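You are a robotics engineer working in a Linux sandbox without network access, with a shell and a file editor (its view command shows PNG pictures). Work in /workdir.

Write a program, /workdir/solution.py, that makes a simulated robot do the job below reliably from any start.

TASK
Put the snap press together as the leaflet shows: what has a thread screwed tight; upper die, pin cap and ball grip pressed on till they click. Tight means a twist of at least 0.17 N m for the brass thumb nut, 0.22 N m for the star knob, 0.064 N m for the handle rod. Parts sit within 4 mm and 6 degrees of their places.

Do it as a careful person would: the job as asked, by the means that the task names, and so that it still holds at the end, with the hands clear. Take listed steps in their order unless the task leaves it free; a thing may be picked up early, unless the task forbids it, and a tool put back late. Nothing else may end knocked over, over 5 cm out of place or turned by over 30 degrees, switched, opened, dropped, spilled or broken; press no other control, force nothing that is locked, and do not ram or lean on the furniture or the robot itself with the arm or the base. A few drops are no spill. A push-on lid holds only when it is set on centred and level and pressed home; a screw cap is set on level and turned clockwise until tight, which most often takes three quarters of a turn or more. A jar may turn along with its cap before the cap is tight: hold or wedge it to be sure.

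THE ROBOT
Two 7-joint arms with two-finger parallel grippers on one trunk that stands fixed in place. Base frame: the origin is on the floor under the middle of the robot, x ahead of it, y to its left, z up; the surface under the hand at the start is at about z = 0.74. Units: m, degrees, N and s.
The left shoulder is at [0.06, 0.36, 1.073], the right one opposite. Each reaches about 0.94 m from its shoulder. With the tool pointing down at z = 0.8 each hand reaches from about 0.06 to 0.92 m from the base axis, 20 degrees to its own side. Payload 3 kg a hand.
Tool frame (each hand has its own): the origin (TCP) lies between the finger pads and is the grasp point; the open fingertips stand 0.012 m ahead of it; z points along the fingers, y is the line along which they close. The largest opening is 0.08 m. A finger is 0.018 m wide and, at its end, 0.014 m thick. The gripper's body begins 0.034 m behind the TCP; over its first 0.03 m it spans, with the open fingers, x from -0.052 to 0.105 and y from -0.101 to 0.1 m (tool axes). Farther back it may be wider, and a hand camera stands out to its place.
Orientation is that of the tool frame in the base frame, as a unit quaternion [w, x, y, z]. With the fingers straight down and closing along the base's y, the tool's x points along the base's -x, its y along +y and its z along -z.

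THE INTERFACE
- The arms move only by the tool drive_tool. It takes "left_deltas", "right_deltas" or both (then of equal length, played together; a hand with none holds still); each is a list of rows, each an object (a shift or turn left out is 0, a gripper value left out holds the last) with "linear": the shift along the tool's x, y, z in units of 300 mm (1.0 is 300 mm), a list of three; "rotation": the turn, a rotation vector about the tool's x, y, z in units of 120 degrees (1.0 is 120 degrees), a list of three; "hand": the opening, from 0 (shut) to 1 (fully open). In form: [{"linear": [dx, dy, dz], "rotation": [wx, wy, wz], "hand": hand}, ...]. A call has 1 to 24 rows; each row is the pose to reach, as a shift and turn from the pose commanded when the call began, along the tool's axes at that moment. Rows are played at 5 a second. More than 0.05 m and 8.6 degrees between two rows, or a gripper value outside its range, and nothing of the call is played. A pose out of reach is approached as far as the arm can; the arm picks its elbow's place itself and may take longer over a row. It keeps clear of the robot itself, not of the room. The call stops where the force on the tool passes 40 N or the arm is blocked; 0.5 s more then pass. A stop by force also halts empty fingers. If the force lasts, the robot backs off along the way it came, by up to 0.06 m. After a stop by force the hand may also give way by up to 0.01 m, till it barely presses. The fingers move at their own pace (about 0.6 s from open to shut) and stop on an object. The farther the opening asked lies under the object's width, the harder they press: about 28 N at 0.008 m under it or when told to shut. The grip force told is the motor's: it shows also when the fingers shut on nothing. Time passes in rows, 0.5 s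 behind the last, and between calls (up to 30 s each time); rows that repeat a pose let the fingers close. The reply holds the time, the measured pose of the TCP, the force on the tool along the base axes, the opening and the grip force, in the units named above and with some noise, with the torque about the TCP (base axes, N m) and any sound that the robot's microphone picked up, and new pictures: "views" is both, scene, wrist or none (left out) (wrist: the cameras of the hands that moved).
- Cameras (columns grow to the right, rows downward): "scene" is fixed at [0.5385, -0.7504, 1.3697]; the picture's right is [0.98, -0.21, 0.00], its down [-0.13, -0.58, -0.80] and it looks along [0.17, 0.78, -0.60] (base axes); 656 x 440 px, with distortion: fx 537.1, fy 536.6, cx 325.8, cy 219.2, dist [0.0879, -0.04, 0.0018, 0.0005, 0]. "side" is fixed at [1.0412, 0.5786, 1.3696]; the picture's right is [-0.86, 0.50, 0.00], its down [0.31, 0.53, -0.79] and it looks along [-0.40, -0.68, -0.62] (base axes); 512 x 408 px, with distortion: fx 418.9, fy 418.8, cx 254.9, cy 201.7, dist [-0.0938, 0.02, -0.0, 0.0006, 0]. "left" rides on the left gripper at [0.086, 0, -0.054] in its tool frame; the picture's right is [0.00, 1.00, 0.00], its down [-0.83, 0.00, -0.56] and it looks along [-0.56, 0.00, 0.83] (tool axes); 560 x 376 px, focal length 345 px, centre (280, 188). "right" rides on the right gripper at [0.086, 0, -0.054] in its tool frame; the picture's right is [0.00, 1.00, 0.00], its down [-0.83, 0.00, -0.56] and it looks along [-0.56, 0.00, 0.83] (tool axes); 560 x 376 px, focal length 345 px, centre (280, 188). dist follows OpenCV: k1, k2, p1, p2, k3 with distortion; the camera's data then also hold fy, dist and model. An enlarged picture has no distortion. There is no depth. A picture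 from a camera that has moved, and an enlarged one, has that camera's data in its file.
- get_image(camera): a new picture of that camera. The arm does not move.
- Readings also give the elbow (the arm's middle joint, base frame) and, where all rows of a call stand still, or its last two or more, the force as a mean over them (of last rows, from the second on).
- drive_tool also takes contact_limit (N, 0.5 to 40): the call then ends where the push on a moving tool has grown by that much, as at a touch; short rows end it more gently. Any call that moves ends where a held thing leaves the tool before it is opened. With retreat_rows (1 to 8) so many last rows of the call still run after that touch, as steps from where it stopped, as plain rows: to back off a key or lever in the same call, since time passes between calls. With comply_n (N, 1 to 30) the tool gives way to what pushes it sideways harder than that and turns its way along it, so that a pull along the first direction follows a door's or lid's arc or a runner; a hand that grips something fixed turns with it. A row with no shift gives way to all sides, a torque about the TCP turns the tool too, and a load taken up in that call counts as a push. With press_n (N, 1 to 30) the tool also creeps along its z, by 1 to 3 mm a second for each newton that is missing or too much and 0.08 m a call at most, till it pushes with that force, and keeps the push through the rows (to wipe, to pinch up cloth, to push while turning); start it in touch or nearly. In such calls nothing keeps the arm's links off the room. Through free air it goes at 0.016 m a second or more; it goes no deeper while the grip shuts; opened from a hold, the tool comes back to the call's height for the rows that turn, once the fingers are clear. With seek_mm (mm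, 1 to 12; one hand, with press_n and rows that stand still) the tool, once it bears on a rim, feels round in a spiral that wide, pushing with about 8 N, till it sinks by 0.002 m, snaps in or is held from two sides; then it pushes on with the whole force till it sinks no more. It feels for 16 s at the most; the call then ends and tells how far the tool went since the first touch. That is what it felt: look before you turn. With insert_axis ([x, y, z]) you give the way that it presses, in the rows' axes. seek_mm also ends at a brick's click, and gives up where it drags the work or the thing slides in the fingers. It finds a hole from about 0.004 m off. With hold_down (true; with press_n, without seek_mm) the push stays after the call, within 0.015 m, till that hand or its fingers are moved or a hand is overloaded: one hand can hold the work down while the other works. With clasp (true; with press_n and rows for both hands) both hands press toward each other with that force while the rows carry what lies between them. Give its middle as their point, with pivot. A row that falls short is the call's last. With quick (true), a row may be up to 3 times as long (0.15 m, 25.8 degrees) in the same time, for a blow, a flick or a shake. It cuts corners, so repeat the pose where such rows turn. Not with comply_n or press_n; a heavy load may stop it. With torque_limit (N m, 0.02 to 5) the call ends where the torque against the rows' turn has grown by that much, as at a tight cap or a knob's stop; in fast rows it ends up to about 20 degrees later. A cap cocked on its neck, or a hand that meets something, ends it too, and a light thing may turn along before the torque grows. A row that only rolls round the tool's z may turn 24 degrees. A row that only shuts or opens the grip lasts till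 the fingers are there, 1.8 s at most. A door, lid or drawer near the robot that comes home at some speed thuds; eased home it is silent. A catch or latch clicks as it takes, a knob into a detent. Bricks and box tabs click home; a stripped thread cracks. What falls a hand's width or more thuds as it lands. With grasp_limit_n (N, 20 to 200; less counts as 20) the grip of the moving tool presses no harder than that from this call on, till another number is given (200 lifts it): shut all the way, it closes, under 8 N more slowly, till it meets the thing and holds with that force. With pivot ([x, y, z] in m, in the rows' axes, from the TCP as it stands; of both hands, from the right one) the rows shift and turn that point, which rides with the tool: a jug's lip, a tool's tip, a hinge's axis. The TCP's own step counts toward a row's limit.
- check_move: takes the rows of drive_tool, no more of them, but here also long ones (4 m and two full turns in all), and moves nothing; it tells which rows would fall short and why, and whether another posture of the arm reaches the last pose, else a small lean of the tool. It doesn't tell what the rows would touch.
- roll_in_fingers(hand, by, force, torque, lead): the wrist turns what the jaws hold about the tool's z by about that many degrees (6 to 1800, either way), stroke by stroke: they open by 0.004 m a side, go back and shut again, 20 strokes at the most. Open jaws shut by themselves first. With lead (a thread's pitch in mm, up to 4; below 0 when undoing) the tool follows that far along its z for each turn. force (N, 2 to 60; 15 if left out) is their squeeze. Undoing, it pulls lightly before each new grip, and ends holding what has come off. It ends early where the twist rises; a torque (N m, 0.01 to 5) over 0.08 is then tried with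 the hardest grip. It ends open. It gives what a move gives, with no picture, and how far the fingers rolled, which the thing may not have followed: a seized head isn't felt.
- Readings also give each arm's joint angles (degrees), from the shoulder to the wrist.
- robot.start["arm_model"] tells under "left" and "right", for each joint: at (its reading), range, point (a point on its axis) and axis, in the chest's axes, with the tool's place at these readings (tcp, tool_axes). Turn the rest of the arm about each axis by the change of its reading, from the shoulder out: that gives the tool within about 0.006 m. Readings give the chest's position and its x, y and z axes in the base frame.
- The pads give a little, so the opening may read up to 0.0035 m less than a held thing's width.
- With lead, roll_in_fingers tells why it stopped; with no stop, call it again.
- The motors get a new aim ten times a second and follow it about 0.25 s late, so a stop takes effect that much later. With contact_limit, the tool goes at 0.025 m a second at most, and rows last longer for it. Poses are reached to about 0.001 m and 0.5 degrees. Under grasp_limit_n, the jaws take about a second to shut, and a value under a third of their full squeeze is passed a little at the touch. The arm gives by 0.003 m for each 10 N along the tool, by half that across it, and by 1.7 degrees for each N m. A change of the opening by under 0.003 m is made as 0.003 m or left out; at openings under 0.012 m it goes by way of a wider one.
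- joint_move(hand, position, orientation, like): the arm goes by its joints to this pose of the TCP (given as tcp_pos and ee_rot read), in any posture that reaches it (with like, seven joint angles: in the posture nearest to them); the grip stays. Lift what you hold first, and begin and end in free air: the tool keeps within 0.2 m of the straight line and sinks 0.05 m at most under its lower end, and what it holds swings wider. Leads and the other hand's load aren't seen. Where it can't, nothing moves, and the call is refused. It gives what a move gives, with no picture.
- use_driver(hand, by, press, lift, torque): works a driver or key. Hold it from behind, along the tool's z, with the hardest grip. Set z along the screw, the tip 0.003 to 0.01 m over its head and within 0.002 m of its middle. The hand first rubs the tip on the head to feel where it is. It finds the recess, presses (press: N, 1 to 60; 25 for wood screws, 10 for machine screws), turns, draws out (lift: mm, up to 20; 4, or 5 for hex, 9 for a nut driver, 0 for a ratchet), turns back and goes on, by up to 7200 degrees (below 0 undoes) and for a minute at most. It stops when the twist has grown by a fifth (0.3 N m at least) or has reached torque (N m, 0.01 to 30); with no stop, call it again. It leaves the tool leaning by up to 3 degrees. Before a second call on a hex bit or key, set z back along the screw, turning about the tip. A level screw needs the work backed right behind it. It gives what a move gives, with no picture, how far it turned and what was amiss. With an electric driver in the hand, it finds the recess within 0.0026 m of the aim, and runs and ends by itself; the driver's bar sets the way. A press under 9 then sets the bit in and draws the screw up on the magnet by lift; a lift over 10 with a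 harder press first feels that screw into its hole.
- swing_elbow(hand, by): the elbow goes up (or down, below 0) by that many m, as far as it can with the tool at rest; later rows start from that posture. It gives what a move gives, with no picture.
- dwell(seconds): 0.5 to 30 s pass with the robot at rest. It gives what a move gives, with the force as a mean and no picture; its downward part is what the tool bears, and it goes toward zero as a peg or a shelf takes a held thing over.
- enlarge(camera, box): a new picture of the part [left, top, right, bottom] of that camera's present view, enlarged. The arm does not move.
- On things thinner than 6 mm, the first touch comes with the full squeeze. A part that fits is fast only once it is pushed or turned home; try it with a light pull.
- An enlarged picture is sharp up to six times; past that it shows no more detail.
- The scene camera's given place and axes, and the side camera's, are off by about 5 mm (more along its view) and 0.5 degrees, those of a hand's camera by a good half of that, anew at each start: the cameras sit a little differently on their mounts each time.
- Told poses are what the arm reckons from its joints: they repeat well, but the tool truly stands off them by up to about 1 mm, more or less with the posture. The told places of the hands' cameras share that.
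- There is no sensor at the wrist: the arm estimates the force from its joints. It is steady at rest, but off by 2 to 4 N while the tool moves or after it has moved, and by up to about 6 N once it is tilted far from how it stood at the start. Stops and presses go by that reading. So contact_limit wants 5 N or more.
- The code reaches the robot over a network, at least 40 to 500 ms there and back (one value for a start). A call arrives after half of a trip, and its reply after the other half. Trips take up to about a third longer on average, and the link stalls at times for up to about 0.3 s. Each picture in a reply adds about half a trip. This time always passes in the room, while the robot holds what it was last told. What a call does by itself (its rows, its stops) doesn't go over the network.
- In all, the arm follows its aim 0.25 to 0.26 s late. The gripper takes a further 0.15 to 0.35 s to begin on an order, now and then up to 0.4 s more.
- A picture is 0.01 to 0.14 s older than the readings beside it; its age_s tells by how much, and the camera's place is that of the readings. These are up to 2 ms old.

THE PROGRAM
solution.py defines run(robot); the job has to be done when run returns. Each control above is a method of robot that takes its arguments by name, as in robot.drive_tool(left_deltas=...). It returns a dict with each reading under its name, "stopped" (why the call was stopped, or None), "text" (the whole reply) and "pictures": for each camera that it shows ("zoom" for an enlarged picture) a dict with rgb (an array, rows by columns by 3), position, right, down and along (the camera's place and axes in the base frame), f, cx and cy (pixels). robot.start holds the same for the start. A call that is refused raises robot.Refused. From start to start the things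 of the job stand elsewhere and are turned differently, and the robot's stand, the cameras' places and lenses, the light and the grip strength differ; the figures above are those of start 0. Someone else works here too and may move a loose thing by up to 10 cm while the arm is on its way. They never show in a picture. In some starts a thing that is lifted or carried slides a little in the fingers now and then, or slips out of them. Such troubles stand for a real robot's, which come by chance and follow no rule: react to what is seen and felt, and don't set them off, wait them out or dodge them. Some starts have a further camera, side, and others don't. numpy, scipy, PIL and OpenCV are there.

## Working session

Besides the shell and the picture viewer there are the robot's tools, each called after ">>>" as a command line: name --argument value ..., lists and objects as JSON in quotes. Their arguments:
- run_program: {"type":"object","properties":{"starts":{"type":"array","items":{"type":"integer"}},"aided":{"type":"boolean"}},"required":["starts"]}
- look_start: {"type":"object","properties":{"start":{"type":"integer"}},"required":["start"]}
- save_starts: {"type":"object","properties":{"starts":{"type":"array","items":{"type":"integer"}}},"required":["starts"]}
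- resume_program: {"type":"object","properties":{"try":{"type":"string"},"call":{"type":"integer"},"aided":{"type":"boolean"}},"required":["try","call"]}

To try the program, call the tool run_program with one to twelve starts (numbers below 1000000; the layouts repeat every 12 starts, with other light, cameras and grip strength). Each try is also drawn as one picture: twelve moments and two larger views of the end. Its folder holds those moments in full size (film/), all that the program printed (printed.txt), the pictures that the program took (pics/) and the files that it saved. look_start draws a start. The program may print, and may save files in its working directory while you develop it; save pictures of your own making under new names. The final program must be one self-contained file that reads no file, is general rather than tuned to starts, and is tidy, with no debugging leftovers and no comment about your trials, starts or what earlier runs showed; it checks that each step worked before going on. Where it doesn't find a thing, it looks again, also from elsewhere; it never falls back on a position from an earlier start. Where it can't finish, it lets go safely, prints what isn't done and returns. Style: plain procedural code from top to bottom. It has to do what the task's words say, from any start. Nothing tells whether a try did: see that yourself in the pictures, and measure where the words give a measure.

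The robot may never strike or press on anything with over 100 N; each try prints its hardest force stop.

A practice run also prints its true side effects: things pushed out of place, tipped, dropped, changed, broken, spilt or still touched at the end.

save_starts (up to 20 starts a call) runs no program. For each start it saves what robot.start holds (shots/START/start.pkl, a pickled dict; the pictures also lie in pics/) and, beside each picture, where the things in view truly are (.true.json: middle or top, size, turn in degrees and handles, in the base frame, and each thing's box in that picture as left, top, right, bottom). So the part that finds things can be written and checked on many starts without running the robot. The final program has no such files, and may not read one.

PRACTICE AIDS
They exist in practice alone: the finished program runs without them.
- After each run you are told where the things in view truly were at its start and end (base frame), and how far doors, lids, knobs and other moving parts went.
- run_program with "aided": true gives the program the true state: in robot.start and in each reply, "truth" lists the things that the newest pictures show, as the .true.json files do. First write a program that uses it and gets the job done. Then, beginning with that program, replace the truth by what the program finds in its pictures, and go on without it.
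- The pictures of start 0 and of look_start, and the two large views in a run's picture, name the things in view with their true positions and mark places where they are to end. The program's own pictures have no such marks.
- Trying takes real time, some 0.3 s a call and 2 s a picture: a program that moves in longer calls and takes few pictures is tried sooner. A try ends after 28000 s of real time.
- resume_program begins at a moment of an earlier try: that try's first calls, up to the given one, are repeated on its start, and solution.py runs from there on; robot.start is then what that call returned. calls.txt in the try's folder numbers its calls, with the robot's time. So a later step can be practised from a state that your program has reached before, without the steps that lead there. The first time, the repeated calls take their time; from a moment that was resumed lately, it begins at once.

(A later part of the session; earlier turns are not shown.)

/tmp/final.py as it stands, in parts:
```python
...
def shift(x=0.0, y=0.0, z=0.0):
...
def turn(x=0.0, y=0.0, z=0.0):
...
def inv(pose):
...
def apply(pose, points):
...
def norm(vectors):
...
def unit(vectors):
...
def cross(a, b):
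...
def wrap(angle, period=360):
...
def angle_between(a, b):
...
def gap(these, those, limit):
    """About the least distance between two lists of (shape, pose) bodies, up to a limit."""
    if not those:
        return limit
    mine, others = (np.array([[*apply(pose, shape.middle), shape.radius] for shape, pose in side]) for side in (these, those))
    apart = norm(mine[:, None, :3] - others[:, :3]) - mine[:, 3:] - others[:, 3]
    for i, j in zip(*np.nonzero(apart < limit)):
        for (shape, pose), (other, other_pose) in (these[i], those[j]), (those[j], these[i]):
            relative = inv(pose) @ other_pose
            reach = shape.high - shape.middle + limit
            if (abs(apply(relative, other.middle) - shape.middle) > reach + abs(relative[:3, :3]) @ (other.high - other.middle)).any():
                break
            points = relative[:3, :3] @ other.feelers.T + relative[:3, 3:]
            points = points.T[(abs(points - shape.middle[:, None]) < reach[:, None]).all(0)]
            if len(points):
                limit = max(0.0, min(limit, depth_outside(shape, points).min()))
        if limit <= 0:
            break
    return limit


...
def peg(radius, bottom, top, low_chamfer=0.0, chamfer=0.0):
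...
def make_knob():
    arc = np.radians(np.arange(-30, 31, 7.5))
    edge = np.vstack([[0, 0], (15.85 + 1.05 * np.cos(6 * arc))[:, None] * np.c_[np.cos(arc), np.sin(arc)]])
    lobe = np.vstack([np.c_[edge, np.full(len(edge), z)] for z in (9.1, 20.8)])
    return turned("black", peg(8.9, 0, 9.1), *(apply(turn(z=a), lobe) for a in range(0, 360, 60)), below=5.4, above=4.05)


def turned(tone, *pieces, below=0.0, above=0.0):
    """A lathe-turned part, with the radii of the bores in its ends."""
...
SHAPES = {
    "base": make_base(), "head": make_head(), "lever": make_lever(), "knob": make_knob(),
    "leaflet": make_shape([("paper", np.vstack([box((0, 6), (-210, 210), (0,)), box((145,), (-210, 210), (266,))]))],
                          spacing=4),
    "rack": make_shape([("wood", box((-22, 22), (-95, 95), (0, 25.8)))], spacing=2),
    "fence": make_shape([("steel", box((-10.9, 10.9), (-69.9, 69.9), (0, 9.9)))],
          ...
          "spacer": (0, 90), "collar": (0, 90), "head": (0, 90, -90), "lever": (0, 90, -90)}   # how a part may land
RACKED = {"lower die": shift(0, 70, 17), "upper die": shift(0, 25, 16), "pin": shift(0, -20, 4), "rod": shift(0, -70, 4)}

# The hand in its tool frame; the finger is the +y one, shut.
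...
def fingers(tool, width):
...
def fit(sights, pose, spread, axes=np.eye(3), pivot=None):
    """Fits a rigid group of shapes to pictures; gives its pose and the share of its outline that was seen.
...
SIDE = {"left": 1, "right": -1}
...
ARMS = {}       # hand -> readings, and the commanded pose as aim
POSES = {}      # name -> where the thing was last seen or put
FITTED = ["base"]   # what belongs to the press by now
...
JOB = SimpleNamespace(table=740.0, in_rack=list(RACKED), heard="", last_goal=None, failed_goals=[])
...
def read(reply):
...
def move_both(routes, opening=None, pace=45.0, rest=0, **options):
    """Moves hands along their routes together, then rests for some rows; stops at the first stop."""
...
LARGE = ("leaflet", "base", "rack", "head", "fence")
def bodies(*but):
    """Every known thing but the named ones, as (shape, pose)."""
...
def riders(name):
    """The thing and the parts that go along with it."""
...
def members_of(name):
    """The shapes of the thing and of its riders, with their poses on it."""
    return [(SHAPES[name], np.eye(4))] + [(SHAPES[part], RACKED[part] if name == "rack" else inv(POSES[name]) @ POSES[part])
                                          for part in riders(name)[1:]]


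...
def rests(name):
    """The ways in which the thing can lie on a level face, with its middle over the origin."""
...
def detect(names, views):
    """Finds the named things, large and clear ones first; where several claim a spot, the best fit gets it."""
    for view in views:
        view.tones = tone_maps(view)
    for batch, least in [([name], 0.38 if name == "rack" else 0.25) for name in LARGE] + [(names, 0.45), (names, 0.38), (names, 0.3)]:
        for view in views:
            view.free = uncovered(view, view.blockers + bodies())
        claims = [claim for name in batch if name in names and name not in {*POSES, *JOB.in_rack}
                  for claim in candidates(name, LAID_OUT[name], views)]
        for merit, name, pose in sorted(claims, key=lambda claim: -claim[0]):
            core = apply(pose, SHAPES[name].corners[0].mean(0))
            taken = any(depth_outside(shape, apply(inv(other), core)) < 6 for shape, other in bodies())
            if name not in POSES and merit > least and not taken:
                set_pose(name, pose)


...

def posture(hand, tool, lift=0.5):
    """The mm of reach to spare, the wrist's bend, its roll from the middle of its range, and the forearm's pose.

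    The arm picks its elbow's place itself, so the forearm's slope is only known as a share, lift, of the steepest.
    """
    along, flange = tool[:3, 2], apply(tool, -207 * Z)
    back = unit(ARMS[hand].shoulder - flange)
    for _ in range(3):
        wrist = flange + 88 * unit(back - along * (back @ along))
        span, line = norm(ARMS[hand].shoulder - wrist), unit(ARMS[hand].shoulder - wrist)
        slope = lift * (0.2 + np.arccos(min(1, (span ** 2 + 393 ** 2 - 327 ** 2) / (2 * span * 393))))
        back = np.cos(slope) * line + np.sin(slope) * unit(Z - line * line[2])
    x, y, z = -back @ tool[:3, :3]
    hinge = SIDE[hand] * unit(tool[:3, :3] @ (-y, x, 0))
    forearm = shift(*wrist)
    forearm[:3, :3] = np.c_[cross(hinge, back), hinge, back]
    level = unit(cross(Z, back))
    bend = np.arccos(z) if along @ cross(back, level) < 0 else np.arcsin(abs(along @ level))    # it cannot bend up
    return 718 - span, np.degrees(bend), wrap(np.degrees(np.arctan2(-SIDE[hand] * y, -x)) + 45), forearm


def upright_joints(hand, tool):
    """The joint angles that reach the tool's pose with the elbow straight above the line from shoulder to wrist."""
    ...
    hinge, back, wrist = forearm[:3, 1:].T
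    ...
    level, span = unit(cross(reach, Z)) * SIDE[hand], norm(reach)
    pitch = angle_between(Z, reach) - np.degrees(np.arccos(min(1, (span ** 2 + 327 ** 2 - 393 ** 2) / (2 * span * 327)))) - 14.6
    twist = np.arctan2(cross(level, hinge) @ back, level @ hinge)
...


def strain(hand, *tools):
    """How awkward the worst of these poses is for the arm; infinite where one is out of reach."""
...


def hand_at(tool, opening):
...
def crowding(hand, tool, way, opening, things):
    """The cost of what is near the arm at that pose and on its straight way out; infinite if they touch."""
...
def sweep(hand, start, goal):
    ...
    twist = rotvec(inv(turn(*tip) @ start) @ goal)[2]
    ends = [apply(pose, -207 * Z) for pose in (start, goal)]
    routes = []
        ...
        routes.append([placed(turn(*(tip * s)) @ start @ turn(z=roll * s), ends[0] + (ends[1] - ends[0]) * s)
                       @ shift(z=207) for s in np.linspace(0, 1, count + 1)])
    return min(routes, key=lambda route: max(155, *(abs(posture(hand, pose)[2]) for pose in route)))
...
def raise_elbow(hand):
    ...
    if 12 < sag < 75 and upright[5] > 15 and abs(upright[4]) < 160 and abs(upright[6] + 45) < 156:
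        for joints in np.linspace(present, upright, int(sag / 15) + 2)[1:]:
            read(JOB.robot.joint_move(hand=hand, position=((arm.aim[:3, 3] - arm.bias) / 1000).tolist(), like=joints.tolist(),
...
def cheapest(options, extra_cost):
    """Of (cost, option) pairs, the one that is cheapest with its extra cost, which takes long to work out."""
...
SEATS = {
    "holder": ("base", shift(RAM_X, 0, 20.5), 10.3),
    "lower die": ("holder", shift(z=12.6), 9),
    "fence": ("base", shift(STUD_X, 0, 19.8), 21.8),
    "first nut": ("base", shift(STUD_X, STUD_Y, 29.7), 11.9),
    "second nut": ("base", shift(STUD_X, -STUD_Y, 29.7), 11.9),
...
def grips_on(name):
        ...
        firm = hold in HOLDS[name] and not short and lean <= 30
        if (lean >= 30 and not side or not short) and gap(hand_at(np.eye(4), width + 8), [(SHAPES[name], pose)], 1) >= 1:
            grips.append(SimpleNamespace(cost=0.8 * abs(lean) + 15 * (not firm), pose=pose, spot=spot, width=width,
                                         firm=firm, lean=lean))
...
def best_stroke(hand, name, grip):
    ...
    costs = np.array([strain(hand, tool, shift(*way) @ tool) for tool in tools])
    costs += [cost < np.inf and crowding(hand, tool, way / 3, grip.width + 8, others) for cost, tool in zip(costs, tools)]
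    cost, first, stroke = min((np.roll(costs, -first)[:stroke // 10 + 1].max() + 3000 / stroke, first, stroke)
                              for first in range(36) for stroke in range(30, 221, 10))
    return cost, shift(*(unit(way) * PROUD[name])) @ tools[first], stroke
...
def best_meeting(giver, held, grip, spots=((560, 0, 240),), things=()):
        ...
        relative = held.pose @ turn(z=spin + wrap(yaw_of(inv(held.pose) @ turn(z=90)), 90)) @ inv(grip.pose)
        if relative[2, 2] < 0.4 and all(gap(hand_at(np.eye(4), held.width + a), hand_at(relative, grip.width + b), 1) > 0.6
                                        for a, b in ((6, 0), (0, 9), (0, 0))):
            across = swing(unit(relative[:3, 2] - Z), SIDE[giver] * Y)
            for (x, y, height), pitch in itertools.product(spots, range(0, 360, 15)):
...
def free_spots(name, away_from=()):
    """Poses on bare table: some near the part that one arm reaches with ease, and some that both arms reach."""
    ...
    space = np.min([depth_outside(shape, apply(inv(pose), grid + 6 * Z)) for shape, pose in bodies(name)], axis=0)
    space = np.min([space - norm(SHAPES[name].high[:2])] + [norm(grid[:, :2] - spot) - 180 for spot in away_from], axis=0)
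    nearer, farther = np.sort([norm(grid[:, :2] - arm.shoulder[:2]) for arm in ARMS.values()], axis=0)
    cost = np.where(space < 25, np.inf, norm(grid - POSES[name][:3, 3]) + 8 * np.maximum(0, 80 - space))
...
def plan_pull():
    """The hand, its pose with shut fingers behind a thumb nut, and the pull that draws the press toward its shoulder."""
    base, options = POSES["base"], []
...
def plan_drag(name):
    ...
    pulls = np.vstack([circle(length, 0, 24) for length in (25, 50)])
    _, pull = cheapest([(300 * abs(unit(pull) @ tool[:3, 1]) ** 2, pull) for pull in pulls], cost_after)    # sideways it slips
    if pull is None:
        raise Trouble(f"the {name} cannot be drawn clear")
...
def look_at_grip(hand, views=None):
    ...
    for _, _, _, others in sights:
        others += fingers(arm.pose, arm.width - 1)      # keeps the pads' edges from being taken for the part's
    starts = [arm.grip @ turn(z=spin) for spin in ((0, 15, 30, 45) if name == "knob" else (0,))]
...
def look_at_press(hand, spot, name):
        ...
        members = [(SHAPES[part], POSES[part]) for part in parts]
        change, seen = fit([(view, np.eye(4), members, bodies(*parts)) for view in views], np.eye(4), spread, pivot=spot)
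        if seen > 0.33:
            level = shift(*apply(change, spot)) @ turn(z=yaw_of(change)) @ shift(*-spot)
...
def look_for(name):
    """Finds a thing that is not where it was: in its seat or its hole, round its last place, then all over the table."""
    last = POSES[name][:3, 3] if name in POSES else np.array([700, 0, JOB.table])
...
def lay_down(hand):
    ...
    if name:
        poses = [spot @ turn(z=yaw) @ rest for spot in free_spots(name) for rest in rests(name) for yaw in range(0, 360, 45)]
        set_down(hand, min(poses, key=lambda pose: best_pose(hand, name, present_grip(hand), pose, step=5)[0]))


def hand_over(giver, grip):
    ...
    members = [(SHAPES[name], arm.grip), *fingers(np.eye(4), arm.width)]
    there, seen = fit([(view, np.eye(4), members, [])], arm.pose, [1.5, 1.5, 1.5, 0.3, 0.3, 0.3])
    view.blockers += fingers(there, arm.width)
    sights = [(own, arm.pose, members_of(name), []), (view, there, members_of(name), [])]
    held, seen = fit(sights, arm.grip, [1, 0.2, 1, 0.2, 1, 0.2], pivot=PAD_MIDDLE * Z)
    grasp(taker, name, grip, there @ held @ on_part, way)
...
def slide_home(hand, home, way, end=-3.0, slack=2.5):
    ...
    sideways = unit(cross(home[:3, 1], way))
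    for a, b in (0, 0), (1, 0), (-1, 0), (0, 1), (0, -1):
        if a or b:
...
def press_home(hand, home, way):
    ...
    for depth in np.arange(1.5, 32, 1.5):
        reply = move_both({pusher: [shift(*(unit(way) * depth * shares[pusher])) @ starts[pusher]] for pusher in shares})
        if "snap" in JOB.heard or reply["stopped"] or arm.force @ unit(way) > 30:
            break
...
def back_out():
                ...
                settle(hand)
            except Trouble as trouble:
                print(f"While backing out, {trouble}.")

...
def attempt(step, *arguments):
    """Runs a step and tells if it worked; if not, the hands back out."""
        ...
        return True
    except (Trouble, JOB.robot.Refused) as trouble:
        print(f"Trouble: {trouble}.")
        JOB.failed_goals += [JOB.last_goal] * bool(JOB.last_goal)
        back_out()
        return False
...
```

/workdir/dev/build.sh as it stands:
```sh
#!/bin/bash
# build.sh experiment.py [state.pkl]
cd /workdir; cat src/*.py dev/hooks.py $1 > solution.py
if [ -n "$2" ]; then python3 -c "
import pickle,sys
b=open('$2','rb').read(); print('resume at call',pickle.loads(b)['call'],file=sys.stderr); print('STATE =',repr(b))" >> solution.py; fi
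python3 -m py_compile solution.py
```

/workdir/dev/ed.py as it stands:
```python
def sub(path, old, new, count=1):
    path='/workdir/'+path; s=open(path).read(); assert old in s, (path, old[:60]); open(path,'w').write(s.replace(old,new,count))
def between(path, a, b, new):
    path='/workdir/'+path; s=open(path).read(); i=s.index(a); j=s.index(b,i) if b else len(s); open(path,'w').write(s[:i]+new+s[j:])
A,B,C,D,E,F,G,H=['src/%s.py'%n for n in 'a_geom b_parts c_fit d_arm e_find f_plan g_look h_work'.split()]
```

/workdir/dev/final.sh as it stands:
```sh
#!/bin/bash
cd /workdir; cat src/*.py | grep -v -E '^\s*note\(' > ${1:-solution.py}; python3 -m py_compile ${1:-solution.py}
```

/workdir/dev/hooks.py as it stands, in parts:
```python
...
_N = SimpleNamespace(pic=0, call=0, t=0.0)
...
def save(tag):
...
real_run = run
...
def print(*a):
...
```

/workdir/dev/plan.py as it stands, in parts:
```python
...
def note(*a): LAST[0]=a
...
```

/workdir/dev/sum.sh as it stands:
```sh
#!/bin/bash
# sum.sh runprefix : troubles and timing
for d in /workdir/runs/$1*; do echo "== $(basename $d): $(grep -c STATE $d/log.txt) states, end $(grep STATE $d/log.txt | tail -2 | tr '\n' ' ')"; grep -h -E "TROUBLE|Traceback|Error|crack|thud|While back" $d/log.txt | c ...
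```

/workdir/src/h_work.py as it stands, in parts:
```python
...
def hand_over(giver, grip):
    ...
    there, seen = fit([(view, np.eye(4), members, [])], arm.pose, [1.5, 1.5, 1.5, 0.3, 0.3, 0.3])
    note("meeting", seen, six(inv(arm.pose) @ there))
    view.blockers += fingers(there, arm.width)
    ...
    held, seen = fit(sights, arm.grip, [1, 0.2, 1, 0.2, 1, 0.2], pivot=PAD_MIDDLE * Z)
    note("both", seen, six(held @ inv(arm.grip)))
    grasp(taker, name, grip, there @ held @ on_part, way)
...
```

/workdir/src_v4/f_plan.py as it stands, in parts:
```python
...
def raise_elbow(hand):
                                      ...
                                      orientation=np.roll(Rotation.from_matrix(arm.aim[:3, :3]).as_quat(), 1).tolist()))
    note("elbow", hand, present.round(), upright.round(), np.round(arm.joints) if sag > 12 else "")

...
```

```bash
cd /workdir; cat > /tmp/e.py <<'E'
exec(open('/workdir/dev/ed.py').read())
sub(A,'''    mine, others = (np.array([[*apply(pose, shape.middle), shape.radius] for shape, pose in side]) for side in (these, those))
''','''    mine, others = (np.array([[*apply(pose, shape.middle), shape.radius] for shape, pose in side])
                    for side in (these, those))
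''')
sub(A,'''            reach = shape.high - shape.middle + limit
            if (abs(apply(relative, other.middle) - shape.middle) > reach + abs(relative[:3, :3]) @ (other.high - other.middle)).any():
''','''            reach, extent = shape.high - shape.middle + limit, abs(relative[:3, :3]) @ (other.high - other.middle)
            if (abs(apply(relative, other.middle) - shape.middle) > reach + extent).any():
''')
sub(B,'''    return turned("black", peg(8.9, 0, 9.1), *(apply(turn(z=a), lobe) for a in range(0, 360, 60)), below=5.4, above=4.05)
''','''    lobes = [apply(turn(z=angle), lobe) for angle in range(0, 360, 60)]
    return turned("black", peg(8.9, 0, 9.1), *lobes, below=5.4, above=4.05)
''')
sub(B,'''RACKED = {"lower die": shift(0, 70, 17), "upper die": shift(0, 25, 16), "pin": shift(0, -20, 4), "rod": shift(0, -70, 4)}
''','''RACKED = {"lower die": shift(0, 70, 17), "upper die": shift(0, 25, 16),     # how these stand in the rack
          "pin": shift(0, -20, 4), "rod": shift(0, -70, 4)}
''')
sub(E,'''    return [(SHAPES[name], np.eye(4))] + [(SHAPES[part], RACKED[part] if name == "rack" else inv(POSES[name]) @ POSES[part])
                                          for part in riders(name)[1:]]
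''','''    carried = [(SHAPES[part], RACKED[part] if name == "rack" else inv(POSES[name]) @ POSES[part])
               for part in riders(name)[1:]]
    return [(SHAPES[name], np.eye(4)), *carried]
''')
sub(E,'''    for batch, least in [([name], 0.38 if name == "rack" else 0.25) for name in LARGE] + [(names, 0.45), (names, 0.38), (names, 0.3)]:
''','''    large_first = [([name], 0.38 if name == "rack" else 0.25) for name in LARGE]
    for batch, least in large_first + [(names, 0.45), (names, 0.38), (names, 0.3)]:
''')
sub(F,'''def posture(hand, tool, lift=0.5):''','''UPPER_ARM, LOWER_ARM, WRIST_OFFSET, HAND_LENGTH = 327, 393, 88, 207


def corner_angle(side, other_side, opposite):
    """A triangle's angle in radians."""
    return np.arccos(min(1, (side ** 2 + other_side ** 2 - opposite ** 2) / (2 * side * other_side)))


def posture(hand, tool, lift=0.5):''')
sub(F,'apply(tool, -207 * Z)','apply(tool, -HAND_LENGTH * Z)',9)
sub(F,'apply(pose, -207 * Z)','apply(pose, -HAND_LENGTH * Z)')
sub(F,'shift(z=207)','shift(z=HAND_LENGTH)')
sub(F,'flange + 88 * unit','flange + WRIST_OFFSET * unit')
sub(F,'np.arccos(min(1, (span ** 2 + 393 ** 2 - 327 ** 2) / (2 * span * 393)))','corner_angle(span, LOWER_ARM, UPPER_ARM)')
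sub(F,'''    return 718 - span, np.degrees(bend), wrap(np.degrees(np.arctan2(-SIDE[hand] * y, -x)) + 45), forearm
''','''    roll = wrap(np.degrees(np.arctan2(-SIDE[hand] * y, -x)) + 45)
    return UPPER_ARM + LOWER_ARM - 2 - span, np.degrees(bend), roll, forearm
''')
between(F,'    pitch = angle_between(Z, reach)','def strain(','''    heading = -SIDE[hand] * np.degrees(np.arctan2(reach[1], reach[0]))
    pitch = angle_between(Z, reach) - np.degrees(corner_angle(span, UPPER_ARM, LOWER_ARM)) - 14.6
    twist = SIDE[hand] * np.degrees(np.arctan2(cross(level, hinge) @ back, level @ hinge))
    return np.array([heading, pitch, 0, angle_between(-Z, back) - pitch, twist, angle_between(-back, tool[:3, 2]),
                     roll - 45])


''')
between(F,'        for joints in np.linspace(present, upright','    note("elbow"','''        position = ((arm.aim[:3, 3] - arm.bias) / 1000).tolist()
        orientation = np.roll(Rotation.from_matrix(arm.aim[:3, :3]).as_quat(), 1).tolist()
        for joints in np.linspace(present, upright, int(sag / 15) + 2)[1:]:
            read(JOB.robot.joint_move(hand=hand, position=position, orientation=orientation, like=joints.tolist()))
''')
sub(F,'''        if (lean >= 30 and not side or not short) and gap(hand_at(np.eye(4), width + 8), [(SHAPES[name], pose)], 1) >= 1:
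''','''        useful = not short or lean >= 30 and not side
        if useful and gap(hand_at(np.eye(4), width + 8), [(SHAPES[name], pose)], 1) >= 1:
''')
sub(F,'''    costs += [cost < np.inf and crowding(hand, tool, way / 3, grip.width + 8, others) for cost, tool in zip(costs, tools)]
''','''    costs += [cost < np.inf and crowding(hand, tool, way / 3, grip.width + 8, others)
              for cost, tool in zip(costs, tools)]
''')
sub(F,'''        if relative[2, 2] < 0.4 and all(gap(hand_at(np.eye(4), held.width + a), hand_at(relative, grip.width + b), 1) > 0.6
                                        for a, b in ((6, 0), (0, 9), (0, 0))):
''','''        gaps = (gap(hand_at(np.eye(4), held.width + a), hand_at(relative, grip.width + b), 1)
                for a, b in ((6, 0), (0, 9), (0, 0)))
        if relative[2, 2] < 0.4 and all(between > 0.6 for between in gaps):
''')
sub(F,'''    space = np.min([space - norm(SHAPES[name].high[:2])] + [norm(grid[:, :2] - spot) - 180 for spot in away_from], axis=0)
''','''    space = np.min([space - norm(SHAPES[name].high[:2])] + [norm(grid[:, :2] - spot) - 180 for spot in away_from], 0)
''')
sub(F,'and the pull that draws the press toward its shoulder.','and the pull that draws the press nearer.')
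sub(F,'''    _, pull = cheapest([(300 * abs(unit(pull) @ tool[:3, 1]) ** 2, pull) for pull in pulls], cost_after)    # sideways it slips
''','''    sideways = (unit(pulls) @ tool[:3, 1]) ** 2     # that way the fingertip slips off
    _, pull = cheapest(zip(300 * sideways, pulls), cost_after)
''')
sub(G,'''        change, seen = fit([(view, np.eye(4), members, bodies(*parts)) for view in views], np.eye(4), spread, pivot=spot)
''','''        sights = [(view, np.eye(4), members, bodies(*parts)) for view in views]
        change, seen = fit(sights, np.eye(4), spread, pivot=spot)
''')
sub(G,'Finds a thing that is not where it was: in its seat or its hole, round its last place, then all over the table.','Finds a missing thing: in its seat or its hole, round its last place, then all over the table.')
sub(G,'''        others += fingers(arm.pose, arm.width - 1)      # keeps''','''        others.extend(fingers(arm.pose, arm.width - 1))     # keeps''')
sub(H,'''        poses = [spot @ turn(z=yaw) @ rest for spot in free_spots(name) for rest in rests(name) for yaw in range(0, 360, 45)]
''','''        poses = [spot @ turn(z=yaw) @ rest
                 for spot, rest, yaw in itertools.product(free_spots(name), rests(name), range(0, 360, 45))]
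''')
sub(H,'''        reply = move_both({pusher: [shift(*(unit(way) * depth * shares[pusher])) @ starts[pusher]] for pusher in shares})
''','''        reply = move_both({pusher: [shift(*(unit(way) * depth * share)) @ starts[pusher]]
                           for pusher, share in shares.items()})
''')
sub(H,'there, seen = fit(','there, _ = fit('); sub(H,'note("meeting", seen,','note("meeting", _,')
sub(H,'held, seen = fit(','held, _ = fit('); sub(H,'note("both", seen,','note("both", _,')
sub(H,'(0, 0), (1, 0), (-1, 0), (0, 1)','(0, 0), (-1, 0), (1, 0), (0, 1)')
sub(H,'''    except (Trouble, JOB.robot.Refused) as trouble:
        print(f"Trouble: {trouble}.")
        note("TROUBLE", trouble)
''','''    except (Trouble, JOB.robot.Refused, LookupError, ValueError, cv2.error) as trouble:
        print(f"Trouble: {trouble}.")
        note("TROUBLE", trouble, "" if isinstance(trouble, Trouble) else traceback.format_exc())
''')
sub(H,'''            except Trouble as trouble:
                print(f"While''','''            except (Trouble, JOB.robot.Refused) as trouble:
                print(f"While''')
E
python3 /tmp/e.py; dev/final.sh /tmp/final.py; python3 dev/unused.py; awk 'length>120' /tmp/final.py; export OMP_NUM_THREADS=1; timeout 500 python3 dev/plan.py 9 2>&1 | tail -22 | cut -c1-150
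cat > dev/drop2.py <<'E'

_move = move
_D = SimpleNamespace(parts={}, rng=None, last=None)
def move(hand, *route, **k):
    arm = ARMS[hand]
    if _D.parts.get(arm.holds) and arm.holds not in FITTED and k.get('pace') == 18 and len(route) > 2 and _D.rng.uniform() < (0.35 if arm.holds in ('upper die', 'ram', 'pin') else 0.9):
        _D.parts[arm.holds] -= 1; cut = int(_D.rng.integers(0, len(route) - 1))
        if cut: _move(hand, *route[:cut], **k)
        note('TROUBLE-INJECT', arm.holds, (arm.pose @ arm.grip)[:3, 3], cut, len(route))
        _move(hand, *route[cut:cut + 2], pace=18, opening=arm.width + 6)
        _move(hand, arm.aim, opening=0, rest=3)
        return _move(hand, *route[min(cut + 2, len(route) - 1):], **k)
    return _move(hand, *route, **k)
_GIVEN_UP = {'first nut', 'second nut', 'collar', 'knob'}
def assemble():
    for name in SEATS:
        needs = {SEATS[name][0], {'head': 'spacer', 'ram': 'spring', 'pin': 'lever', 'rod': 'pin', 'lever': 'ram'}.get(name, 'base')}
        if name not in FITTED and name not in _GIVEN_UP and needs <= set(FITTED):
            JOB.failed_goals = []
            t = _N.t
            if not any(attempt(install, name, count % 3 == 2) for count in range(9) if _N.t < t + 700):
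                note('TROUBLE-GAVEUP', name); _GIVEN_UP.add(name); save('gaveup_' + name)
def work(robot):
    _D.rng = np.random.default_rng(int(robot.start['pictures']['left']['rgb'].sum()))
    _D.parts = {'upper die': 2, 'lever': 1, 'pin': 2, 'cap': 1, 'rod': 1, 'ball': 1}
    real_run(robot)
E
dev/build.sh dev/drop2.py
```

```text
undefined set()
9 holder c36 r-30; lower  c40 r-30; fence c16 l-14; first  c34 l-7; second c76 l-21; spacer c72 l-14; head c9 l-7; collar NONE; knob c105 l-14; spring
```

```bash
cd /workdir && ls && ls dev && cat dev/drop2.py && wc -l src/*.py
```

```text
__pycache__
data0
dev
pics
runs
shots
solution.py
src
src_v1
src_v2
src_v3
src_v4
start0
tab.py
ball.py
base0.py
build.sh
bundle.py
cover.py
cover.sh
crop.py
det.py
dims.py
dragcover.py
dragcover.sh
drop.py
drop2.py
drops_0.pkl
drops_1.pkl
drops_10.pkl
drops_11.pkl
drops_2.pkl
drops_3.pkl
drops_4.pkl
drops_5.pkl
drops_6.pkl
drops_7.pkl
drops_8.pkl
drops_9.pkl
ed.py
episodes.py
final.sh
fing.py
fk.py
full.py
hard.txt
head.py
hooks.py
ik.py
lay.py
level.py
lib.py
log.sh
meas.pkl
meas.py
mont.py
phys.py
plan.py
pm.py
rand.py
rect.py
route.py
show.py
stitch.py
sum.sh
tipsum.py
unused.py
views.py
x1.py

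_move = move
_D = SimpleNamespace(parts={}, rng=None, last=None)
def move(hand, *route, **k):
    arm = ARMS[hand]
    if _D.parts.get(arm.holds) and arm.holds not in FITTED and k.get('pace') == 18 and len(route) > 2 and _D.rng.uniform() < (0.35 if arm.holds in ('upper die', 'ram', 'pin') else 0.9):
        _D.parts[arm.holds] -= 1; cut = int(_D.rng.integers(0, len(route) - 1))
        if cut: _move(hand, *route[:cut], **k)
        note('TROUBLE-INJECT', arm.holds, (arm.pose @ arm.grip)[:3, 3], cut, len(route))
        _move(hand, *route[cut:cut + 2], pace=18, opening=arm.width + 6)
        _move(hand, arm.aim, opening=0, rest=3)
        return _move(hand, *route[min(cut + 2, len(route) - 1):], **k)
    return _move(hand, *route, **k)
_GIVEN_UP = {'first nut', 'second nut', 'collar', 'knob'}
def assemble():
    for name in SEATS:
        needs = {SEATS[name][0], {'head': 'spacer', 'ram': 'spring', 'pin': 'lever', 'rod': 'pin', 'lever': 'ram'}.get(name, 'base')}
        if name not in FITTED and name not in _GIVEN_UP and needs <= set(FITTED):
            JOB.failed_goals = []
            t = _N.t
            if not any(attempt(install, name, count % 3 == 2) for count in range(9) if _N.t < t + 700):
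                note('TROUBLE-GAVEUP', name); _GIVEN_UP.add(name); save('gaveup_' + name)
def work(robot):
    _D.rng = np.random.default_rng(int(robot.start['pictures']['left']['rgb'].sum()))
    _D.parts = {'upper die': 2, 'lever': 1, 'pin': 2, 'cap': 1, 'rod': 1, 'ball': 1}
    real_run(robot)
   189 src/a_geom.py
   121 src/b_parts.py
   158 src/c_fit.py
   164 src/d_arm.py
   226 src/e_find.py
   545 src/f_plan.py
   263 src/g_look.py
   421 src/h_work.py
    32 src/i_run.py
  2119 total
```

>>> run_program --starts '[0,7,9,11]' --aided true

```text
start 0: the program ran to its end; ended at 1057 s after 622 calls; force stops 0; side effects: sp lever on the floor; picture: runs/043_start0/film.png
truly, at the start (base frame, m): press base middle [0.747, -0.028, 0.818], turned -84.0 degrees; die holder middle [0.715, -0.159, 0.75], turned -109.0 degrees; cupped lower die middle [0.831, -0.232, 0.767], turned -100.0 degrees; cloth fence middle [0.576, -0.148, 0.745], turned -93.0 degrees; square spacer middle [0.904, 0.124, 0.757], turned -77.0 degrees; press head middle [0.612, 0.147, 0.787], turned -77.0 degrees; clamp collar middle [0.887, 0.184, 0.744], turned -87.0 degrees; return spring middle [0.801, 0.182, 0.752], turned -82.0 degrees; press ram middle [0.69, 0.293, 0.78], turned -87.0 degrees; lever block middle [0.6, 0.264, 0.758], turned -86.0 degrees; pivot pin middle [0.815, -0.321, 0.772], turned -100.0 degrees; brass thumb nut middle [0.591, -0.042, 0.747], turned -92.0 degrees; brass thumb nut middle [0.63, -0.157, 0.747], turned -89.0 degrees; star knob middle [0.706, 0.237, 0.75], turned -72.0 degrees; brass upper die middle [0.823, -0.276, 0.769], turned -100.0 degrees; pin cap middle [0.708, -0.291, 0.747], turned -110.0 degrees
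truly, at the end (base frame, m): press base middle [0.747, -0.028, 0.818], turned -84.0 degrees; die holder middle [0.702, -0.032, 0.771], turned -110.0 degrees; cupped lower die middle [0.703, -0.032, 0.783], turned -89.0 degrees; cloth fence middle [0.734, -0.029, 0.765], turned -84.0 degrees; square spacer middle [0.797, -0.023, 0.822], turned -174.0 degrees; press head middle [0.749, -0.027, 0.887], turned -84.0 degrees; clamp collar middle [0.887, 0.184, 0.744], turned -87.0 degrees; return spring middle [0.702, -0.032, 0.886], turned -32.0 degrees; press ram middle [0.702, -0.033, 0.868], turned 58.0 degrees; lever block middle [0.338, 0.002, 0.008], turned 30.0 degrees; pivot pin middle [0.815, -0.321, 0.772], turned -100.0 degrees; brass thumb nut middle [0.591, -0.042, 0.747], turned -92.0 degrees; brass thumb nut middle [0.63, -0.157, 0.747], turned -89.0 degrees; star knob middle [0.706, 0.237, 0.75], turned -72.0 degrees; brass upper die middle [0.703, -0.032, 0.825], turned 156.0 degrees; pin cap middle [0.708, -0.291, 0.747], turned -110.0 degrees
Not fitted: first nut, second nut, collar, knob, lever, pin, cap, rod, ball.

start 7: the program ran to its end; ended at 1917 s after 1285 calls; force stops 0; side effects: none; picture: runs/043_start7/film.png
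truly, at the start (base frame, m): press base middle [0.758, 0.006, 0.818], turned -92.0 degrees; die holder middle [0.732, -0.144, 0.75], turned -97.0 degrees; cupped lower die middle [0.793, -0.179, 0.767], turned -79.0 degrees; cloth fence middle [0.592, -0.175, 0.745], turned -107.0 degrees; square spacer middle [0.895, 0.133, 0.757], turned -107.0 degrees; press head middle [0.685, 0.157, 0.787], turned -103.0 degrees; clamp collar middle [0.844, 0.213, 0.744], turned -98.0 degrees; return spring middle [0.821, 0.153, 0.752], turned -107.0 degrees; press ram middle [0.692, 0.305, 0.78], turned -106.0 degrees; lever block middle [0.606, 0.25, 0.758], turned -112.0 degrees; pivot pin middle [0.81, -0.267, 0.772], turned -79.0 degrees; brass thumb nut middle [0.653, -0.132, 0.747], turned -94.0 degrees; brass thumb nut middle [0.678, -0.218, 0.747], turned -67.0 degrees; star knob middle [0.939, 0.268, 0.75], turned -52.0 degrees; brass upper die middle [0.801, -0.223, 0.769], turned -79.0 degrees; pin cap middle [0.613, -0.276, 0.747], turned -111.0 degrees
truly, at the end (base frame, m): press base middle [0.758, 0.006, 0.818], turned -92.0 degrees; die holder middle [0.713, 0.008, 0.771], turned -74.0 degrees; cupped lower die middle [0.713, 0.009, 0.783], turned -82.0 degrees; cloth fence middle [0.745, 0.007, 0.765], turned -92.0 degrees; square spacer middle [0.808, 0.004, 0.822], turned -91.0 degrees; press head middle [0.759, 0.006, 0.887], turned -92.0 degrees; clamp collar middle [0.844, 0.213, 0.744], turned -98.0 degrees; return spring middle [0.713, 0.008, 0.886], turned -60.0 degrees; press ram middle [0.712, 0.008, 0.868], turned 67.0 degrees; lever block middle [0.728, 0.007, 0.926], turned -92.0 degrees; pivot pin middle [0.75, 0.006, 0.921], turned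 178.0 degrees; brass thumb nut middle [0.691, -0.438, 0.747], turned -104.0 degrees; brass thumb nut middle [0.571, -0.438, 0.747], turned -92.0 degrees; star knob middle [0.939, 0.268, 0.75], turned -52.0 degrees; brass upper die middle [0.713, 0.008, 0.825], turned -53.0 degrees; pin cap middle [0.749, -0.019, 0.921], turned 178.0 degrees
Not fitted: first nut, second nut, collar, knob.

start 9: the program ran to its end; ended at 866 s after 632 calls; force stops 0; side effects: none; picture: runs/043_start9/film.png
truly, at the start (base frame, m): press base middle [0.806, 0.129, 0.818], turned -89.0 degrees; die holder middle [0.791, -0.085, 0.75], turned -70.0 degrees; cupped lower die middle [0.86, -0.102, 0.767], turned -92.0 degrees; cloth fence middle [0.593, -0.167, 0.745], turned -105.0 degrees; square spacer middle [0.854, 0.245, 0.757], turned -87.0 degrees; press head middle [0.625, 0.177, 0.787], turned -80.0 degrees; clamp collar middle [0.932, 0.232, 0.744], turned -111.0 degrees; return spring middle [0.842, 0.302, 0.752], turned -120.0 degrees; press ram middle [0.661, 0.323, 0.78], turned -122.0 degrees; lever block middle [0.634, 0.249, 0.758], turned -63.0 degrees; pivot pin middle [0.857, -0.192, 0.772], turned -92.0 degrees; brass thumb nut middle [0.68, -0.033, 0.747], turned -72.0 degrees; brass thumb nut middle [0.711, -0.175, 0.747], turned -85.0 degrees; star knob middle [0.694, 0.443, 0.75], turned -73.0 degrees; brass upper die middle [0.859, -0.147, 0.769], turned -92.0 degrees; pin cap middle [0.766, -0.197, 0.747], turned -110.0 degrees
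truly, at the end (base frame, m): press base middle [0.806, 0.129, 0.818], turned -89.0 degrees; die holder middle [0.761, 0.127, 0.771], turned 1.0 degrees; cupped lower die middle [0.762, 0.127, 0.783], turned -74.0 degrees; cloth fence middle [0.793, 0.128, 0.765], turned -88.0 degrees; square spacer middle [0.855, 0.13, 0.822], turned 2.0 degrees; press head middle [0.808, 0.128, 0.887], turned -88.0 degrees; clamp collar middle [0.932, 0.232, 0.744], turned -111.0 degrees; return spring middle [0.76, 0.127, 0.886], turned -88.0 degrees; press ram middle [0.761, 0.127, 0.868], turned 165.0 degrees; lever block middle [0.651, 0.078, 0.748], turned -91.0 degrees; pivot pin middle [0.857, -0.192, 0.772], turned -92.0 degrees; brass thumb nut middle [0.68, -0.033, 0.747], turned -72.0 degrees; brass thumb nut middle [0.711, -0.175, 0.747], turned -85.0 degrees; star knob middle [0.694, 0.443, 0.75], turned -73.0 degrees; brass upper die middle [0.762, 0.127, 0.825], turned -12.0 degrees; pin cap middle [0.766, -0.197, 0.747], turned -110.0 degrees
Not fitted: first nut, second nut, collar, knob, lever, pin, cap, rod, ball.

start 11: the program ran to its end; ended at 949 s after 527 calls; force stops 0; side effects: sp lever is still touched; picture: runs/043_start11/film.png
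truly, at the start (base frame, m): press base middle [0.748, 0.006, 0.818], turned -74.0 degrees; die holder middle [0.74, -0.143, 0.75], turned -105.0 degrees; cupped lower die middle [0.819, -0.169, 0.767], turned -84.0 degrees; cloth fence middle [0.561, -0.184, 0.745], turned -89.0 degrees; square spacer middle [0.925, 0.145, 0.757], turned -110.0 degrees; press head middle [0.666, 0.174, 0.787], turned -91.0 degrees; clamp collar middle [0.878, 0.268, 0.744], turned -68.0 degrees; return spring middle [0.837, 0.192, 0.752], turned -89.0 degrees; press ram middle [0.695, 0.328, 0.78], turned -105.0 degrees; lever block middle [0.638, 0.27, 0.758], turned -75.0 degrees; pivot pin middle [0.828, -0.258, 0.772], turned -84.0 degrees; brass thumb nut middle [0.604, -0.054, 0.747], turned -103.0 degrees; brass thumb nut middle [0.646, -0.137, 0.747], turned -107.0 degrees; star knob middle [0.776, 0.182, 0.75], turned -98.0 degrees; brass upper die middle [0.823, -0.214, 0.769], turned -84.0 degrees; pin cap middle [0.766, -0.326, 0.747], turned -100.0 degrees
truly, at the end (base frame, m): press base middle [0.748, 0.006, 0.818], turned -74.0 degrees; die holder middle [0.704, -0.006, 0.771], turned -94.0 degrees; cupped lower die middle [0.705, -0.006, 0.783], turned -79.0 degrees; cloth fence middle [0.736, 0.002, 0.765], turned -74.0 degrees; square spacer middle [0.796, 0.019, 0.822], turned 15.0 degrees; press head middle [0.749, 0.006, 0.887], turned -74.0 degrees; clamp collar middle [0.878, 0.268, 0.744], turned -68.0 degrees; return spring middle [0.704, -0.007, 0.886], turned -44.0 degrees; press ram middle [0.704, -0.007, 0.868], turned 83.0 degrees; lever block middle [0.61, 0.266, 0.76], turned 112.0 degrees; pivot pin middle [0.828, -0.258, 0.772], turned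 -84.0 degrees; brass thumb nut middle [0.604, -0.054, 0.747], turned -103.0 degrees; brass thumb nut middle [0.646, -0.137, 0.747], turned -107.0 degrees; star knob middle [0.776, 0.182, 0.75], turned -98.0 degrees; brass upper die middle [0.705, -0.007, 0.825], turned -21.0 degrees; pin cap middle [0.766, -0.326, 0.747], turned -100.0 degrees
Not fitted: first nut, second nut, collar, knob, lever, pin, cap, rod, ball.
```

```bash
cd /workdir && dev/sum.sh 043 40
```

```text
== 043_start0: 10 states, end 610|1042 STATE gaveup_lever 622|1057 STATE end 
12|33 TROUBLE the holder is not where it was 
107|173 TROUBLE the grip on the spacer failed 
292|468 TROUBLE-INJECT upper die [602.32  97.67 826.28] 5 7
294|472 TROUBLE the upper die slipped out of the fingers 
462|712 TROUBLE-INJECT lever [691.86 -13.02 951.12] 17 19
463|714   > drive_tool {} heard: thud, thud
464|716   > drive_tool {} heard: thud
464|716 TROUBLE the lever slipped out of the fingers 
578|989 TROUBLE the lever is out of reach 
582|1008 TROUBLE the lever is out of reach 
586|1013 TROUBLE the lever is out of reach 
590|1018 TROUBLE the lever is out of reach 
594|1022 TROUBLE the lever is out of reach 
598|1027 TROUBLE the lever is out of reach 
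602|1032 TROUBLE the lever is out of reach 
606|1037 TROUBLE the lever is out of reach 
610|1042 TROUBLE-GAVEUP lever
== 043_start11: 10 states, end 510|914 STATE gaveup_lever 527|949 STATE end 
286|512 TROUBLE-INJECT upper die [589.09 -22.79 843.11] 5 16
287|514   > drive_tool {} heard: thud
288|516 TROUBLE the upper die slipped out of the fingers 
323|593 TROUBLE-INJECT upper die [554.8    5.91 756.88] 3 6
325|597 TROUBLE the upper die slipped out of the fingers 
416|744 TROUBLE-INJECT lever [615.57 100.43 758.91] 7 18
418|748 TROUBLE the lever slipped out of the fingers 
464|822 TROUBLE the right hand was stopped on its way in 
476|840 TROUBLE the left arm did not get where it was sent 
482|856 TROUBLE the left arm did not get where it was sent 
487|865 TROUBLE the left arm did not get where it was sent 
492|877 TROUBLE the left arm did not get where it was sent 
497|886 TROUBLE the left arm did not get where it was sent 
503|903 TROUBLE the left arm did not get where it was sent 
508|911 TROUBLE the left arm did not get where it was sent 
510|914 TROUBLE-GAVEUP lever
513|920 TROUBLE the left arm did not get where it was sent 
519|934 TROUBLE the left arm did not get where it was sent 
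525|946 TROUBLE the left arm did not get where it was sent 
== 043_start7: 14 states, end 1274|1907 STATE ball 1285|1917 STATE end 
395|584 TROUBLE-INJECT pin [ 739.62 -196.23  755.3 ] 0 3
397|588 TROUBLE the pin slipped out of the fingers 
444|676 TROUBLE-INJECT ball [ 723.01 -277.71  755.45] 0 14
446|680 TROUBLE the ball slipped out of the fingers 
514|771 TROUBLE the second nut is not where it was 
589|918 TROUBLE-INJECT pin [ 729.59 -144.42  771.7 ] 1 4
591|922 TROUBLE the pin slipped out of the fingers 
685|1067 TROUBLE the pin does not go in 
775|1194 TROUBLE-INJECT cap [ 613.37 -276.89  755.41] 0 3
777|1201 TROUBLE the cap slipped out of the fingers 
877|1319 TROUBLE-INJECT rod [ 698.45 -142.86  758.68] 7 28
879|1323 TROUBLE the rod slipped out of the fingers 
1024|1588 TROUBLE the ball does not go in 
1045|1612 TROUBLE the ball does not go in 
1137|1737 TROUBLE the ball does not go in 
1155|1759 TROUBLE the ball does not go in 
1175|1783 TROUBLE the ball does not go in 
== 043_start9: 10 states, end 615|847 STATE gaveup_lever 632|866 STATE end 
267|402 TROUBLE-INJECT upper die [641.02   3.33 819.06] 6 10
269|405 TROUBLE the upper die slipped out of the fingers 
307|455 TROUBLE-INJECT upper die [635.2   27.06 763.18] 2 7
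309|459 TROUBLE the upper die slipped out of the fingers 
404|581 TROUBLE-INJECT lever [718.86 147.53 926.87] 14 19
405|583   > drive_tool {} heard: thud
406|584 TROUBLE the lever slipped out of the fingers 
464|662 TROUBLE the grip on the lever failed 
492|698 TROUBLE the grip on the lever failed 
521|735 TROUBLE the grip on the lever failed 
551|770 TROUBLE the grip on the lever failed 
577|799 TROUBLE the grip on the lever failed 
601|828 TROUBLE the grip on the lever failed 
611|843 TROUBLE the lever slipped out of the fingers 
613|845 TROUBLE the right hand has no clear way 
615|847 TROUBLE-GAVEUP lever
```

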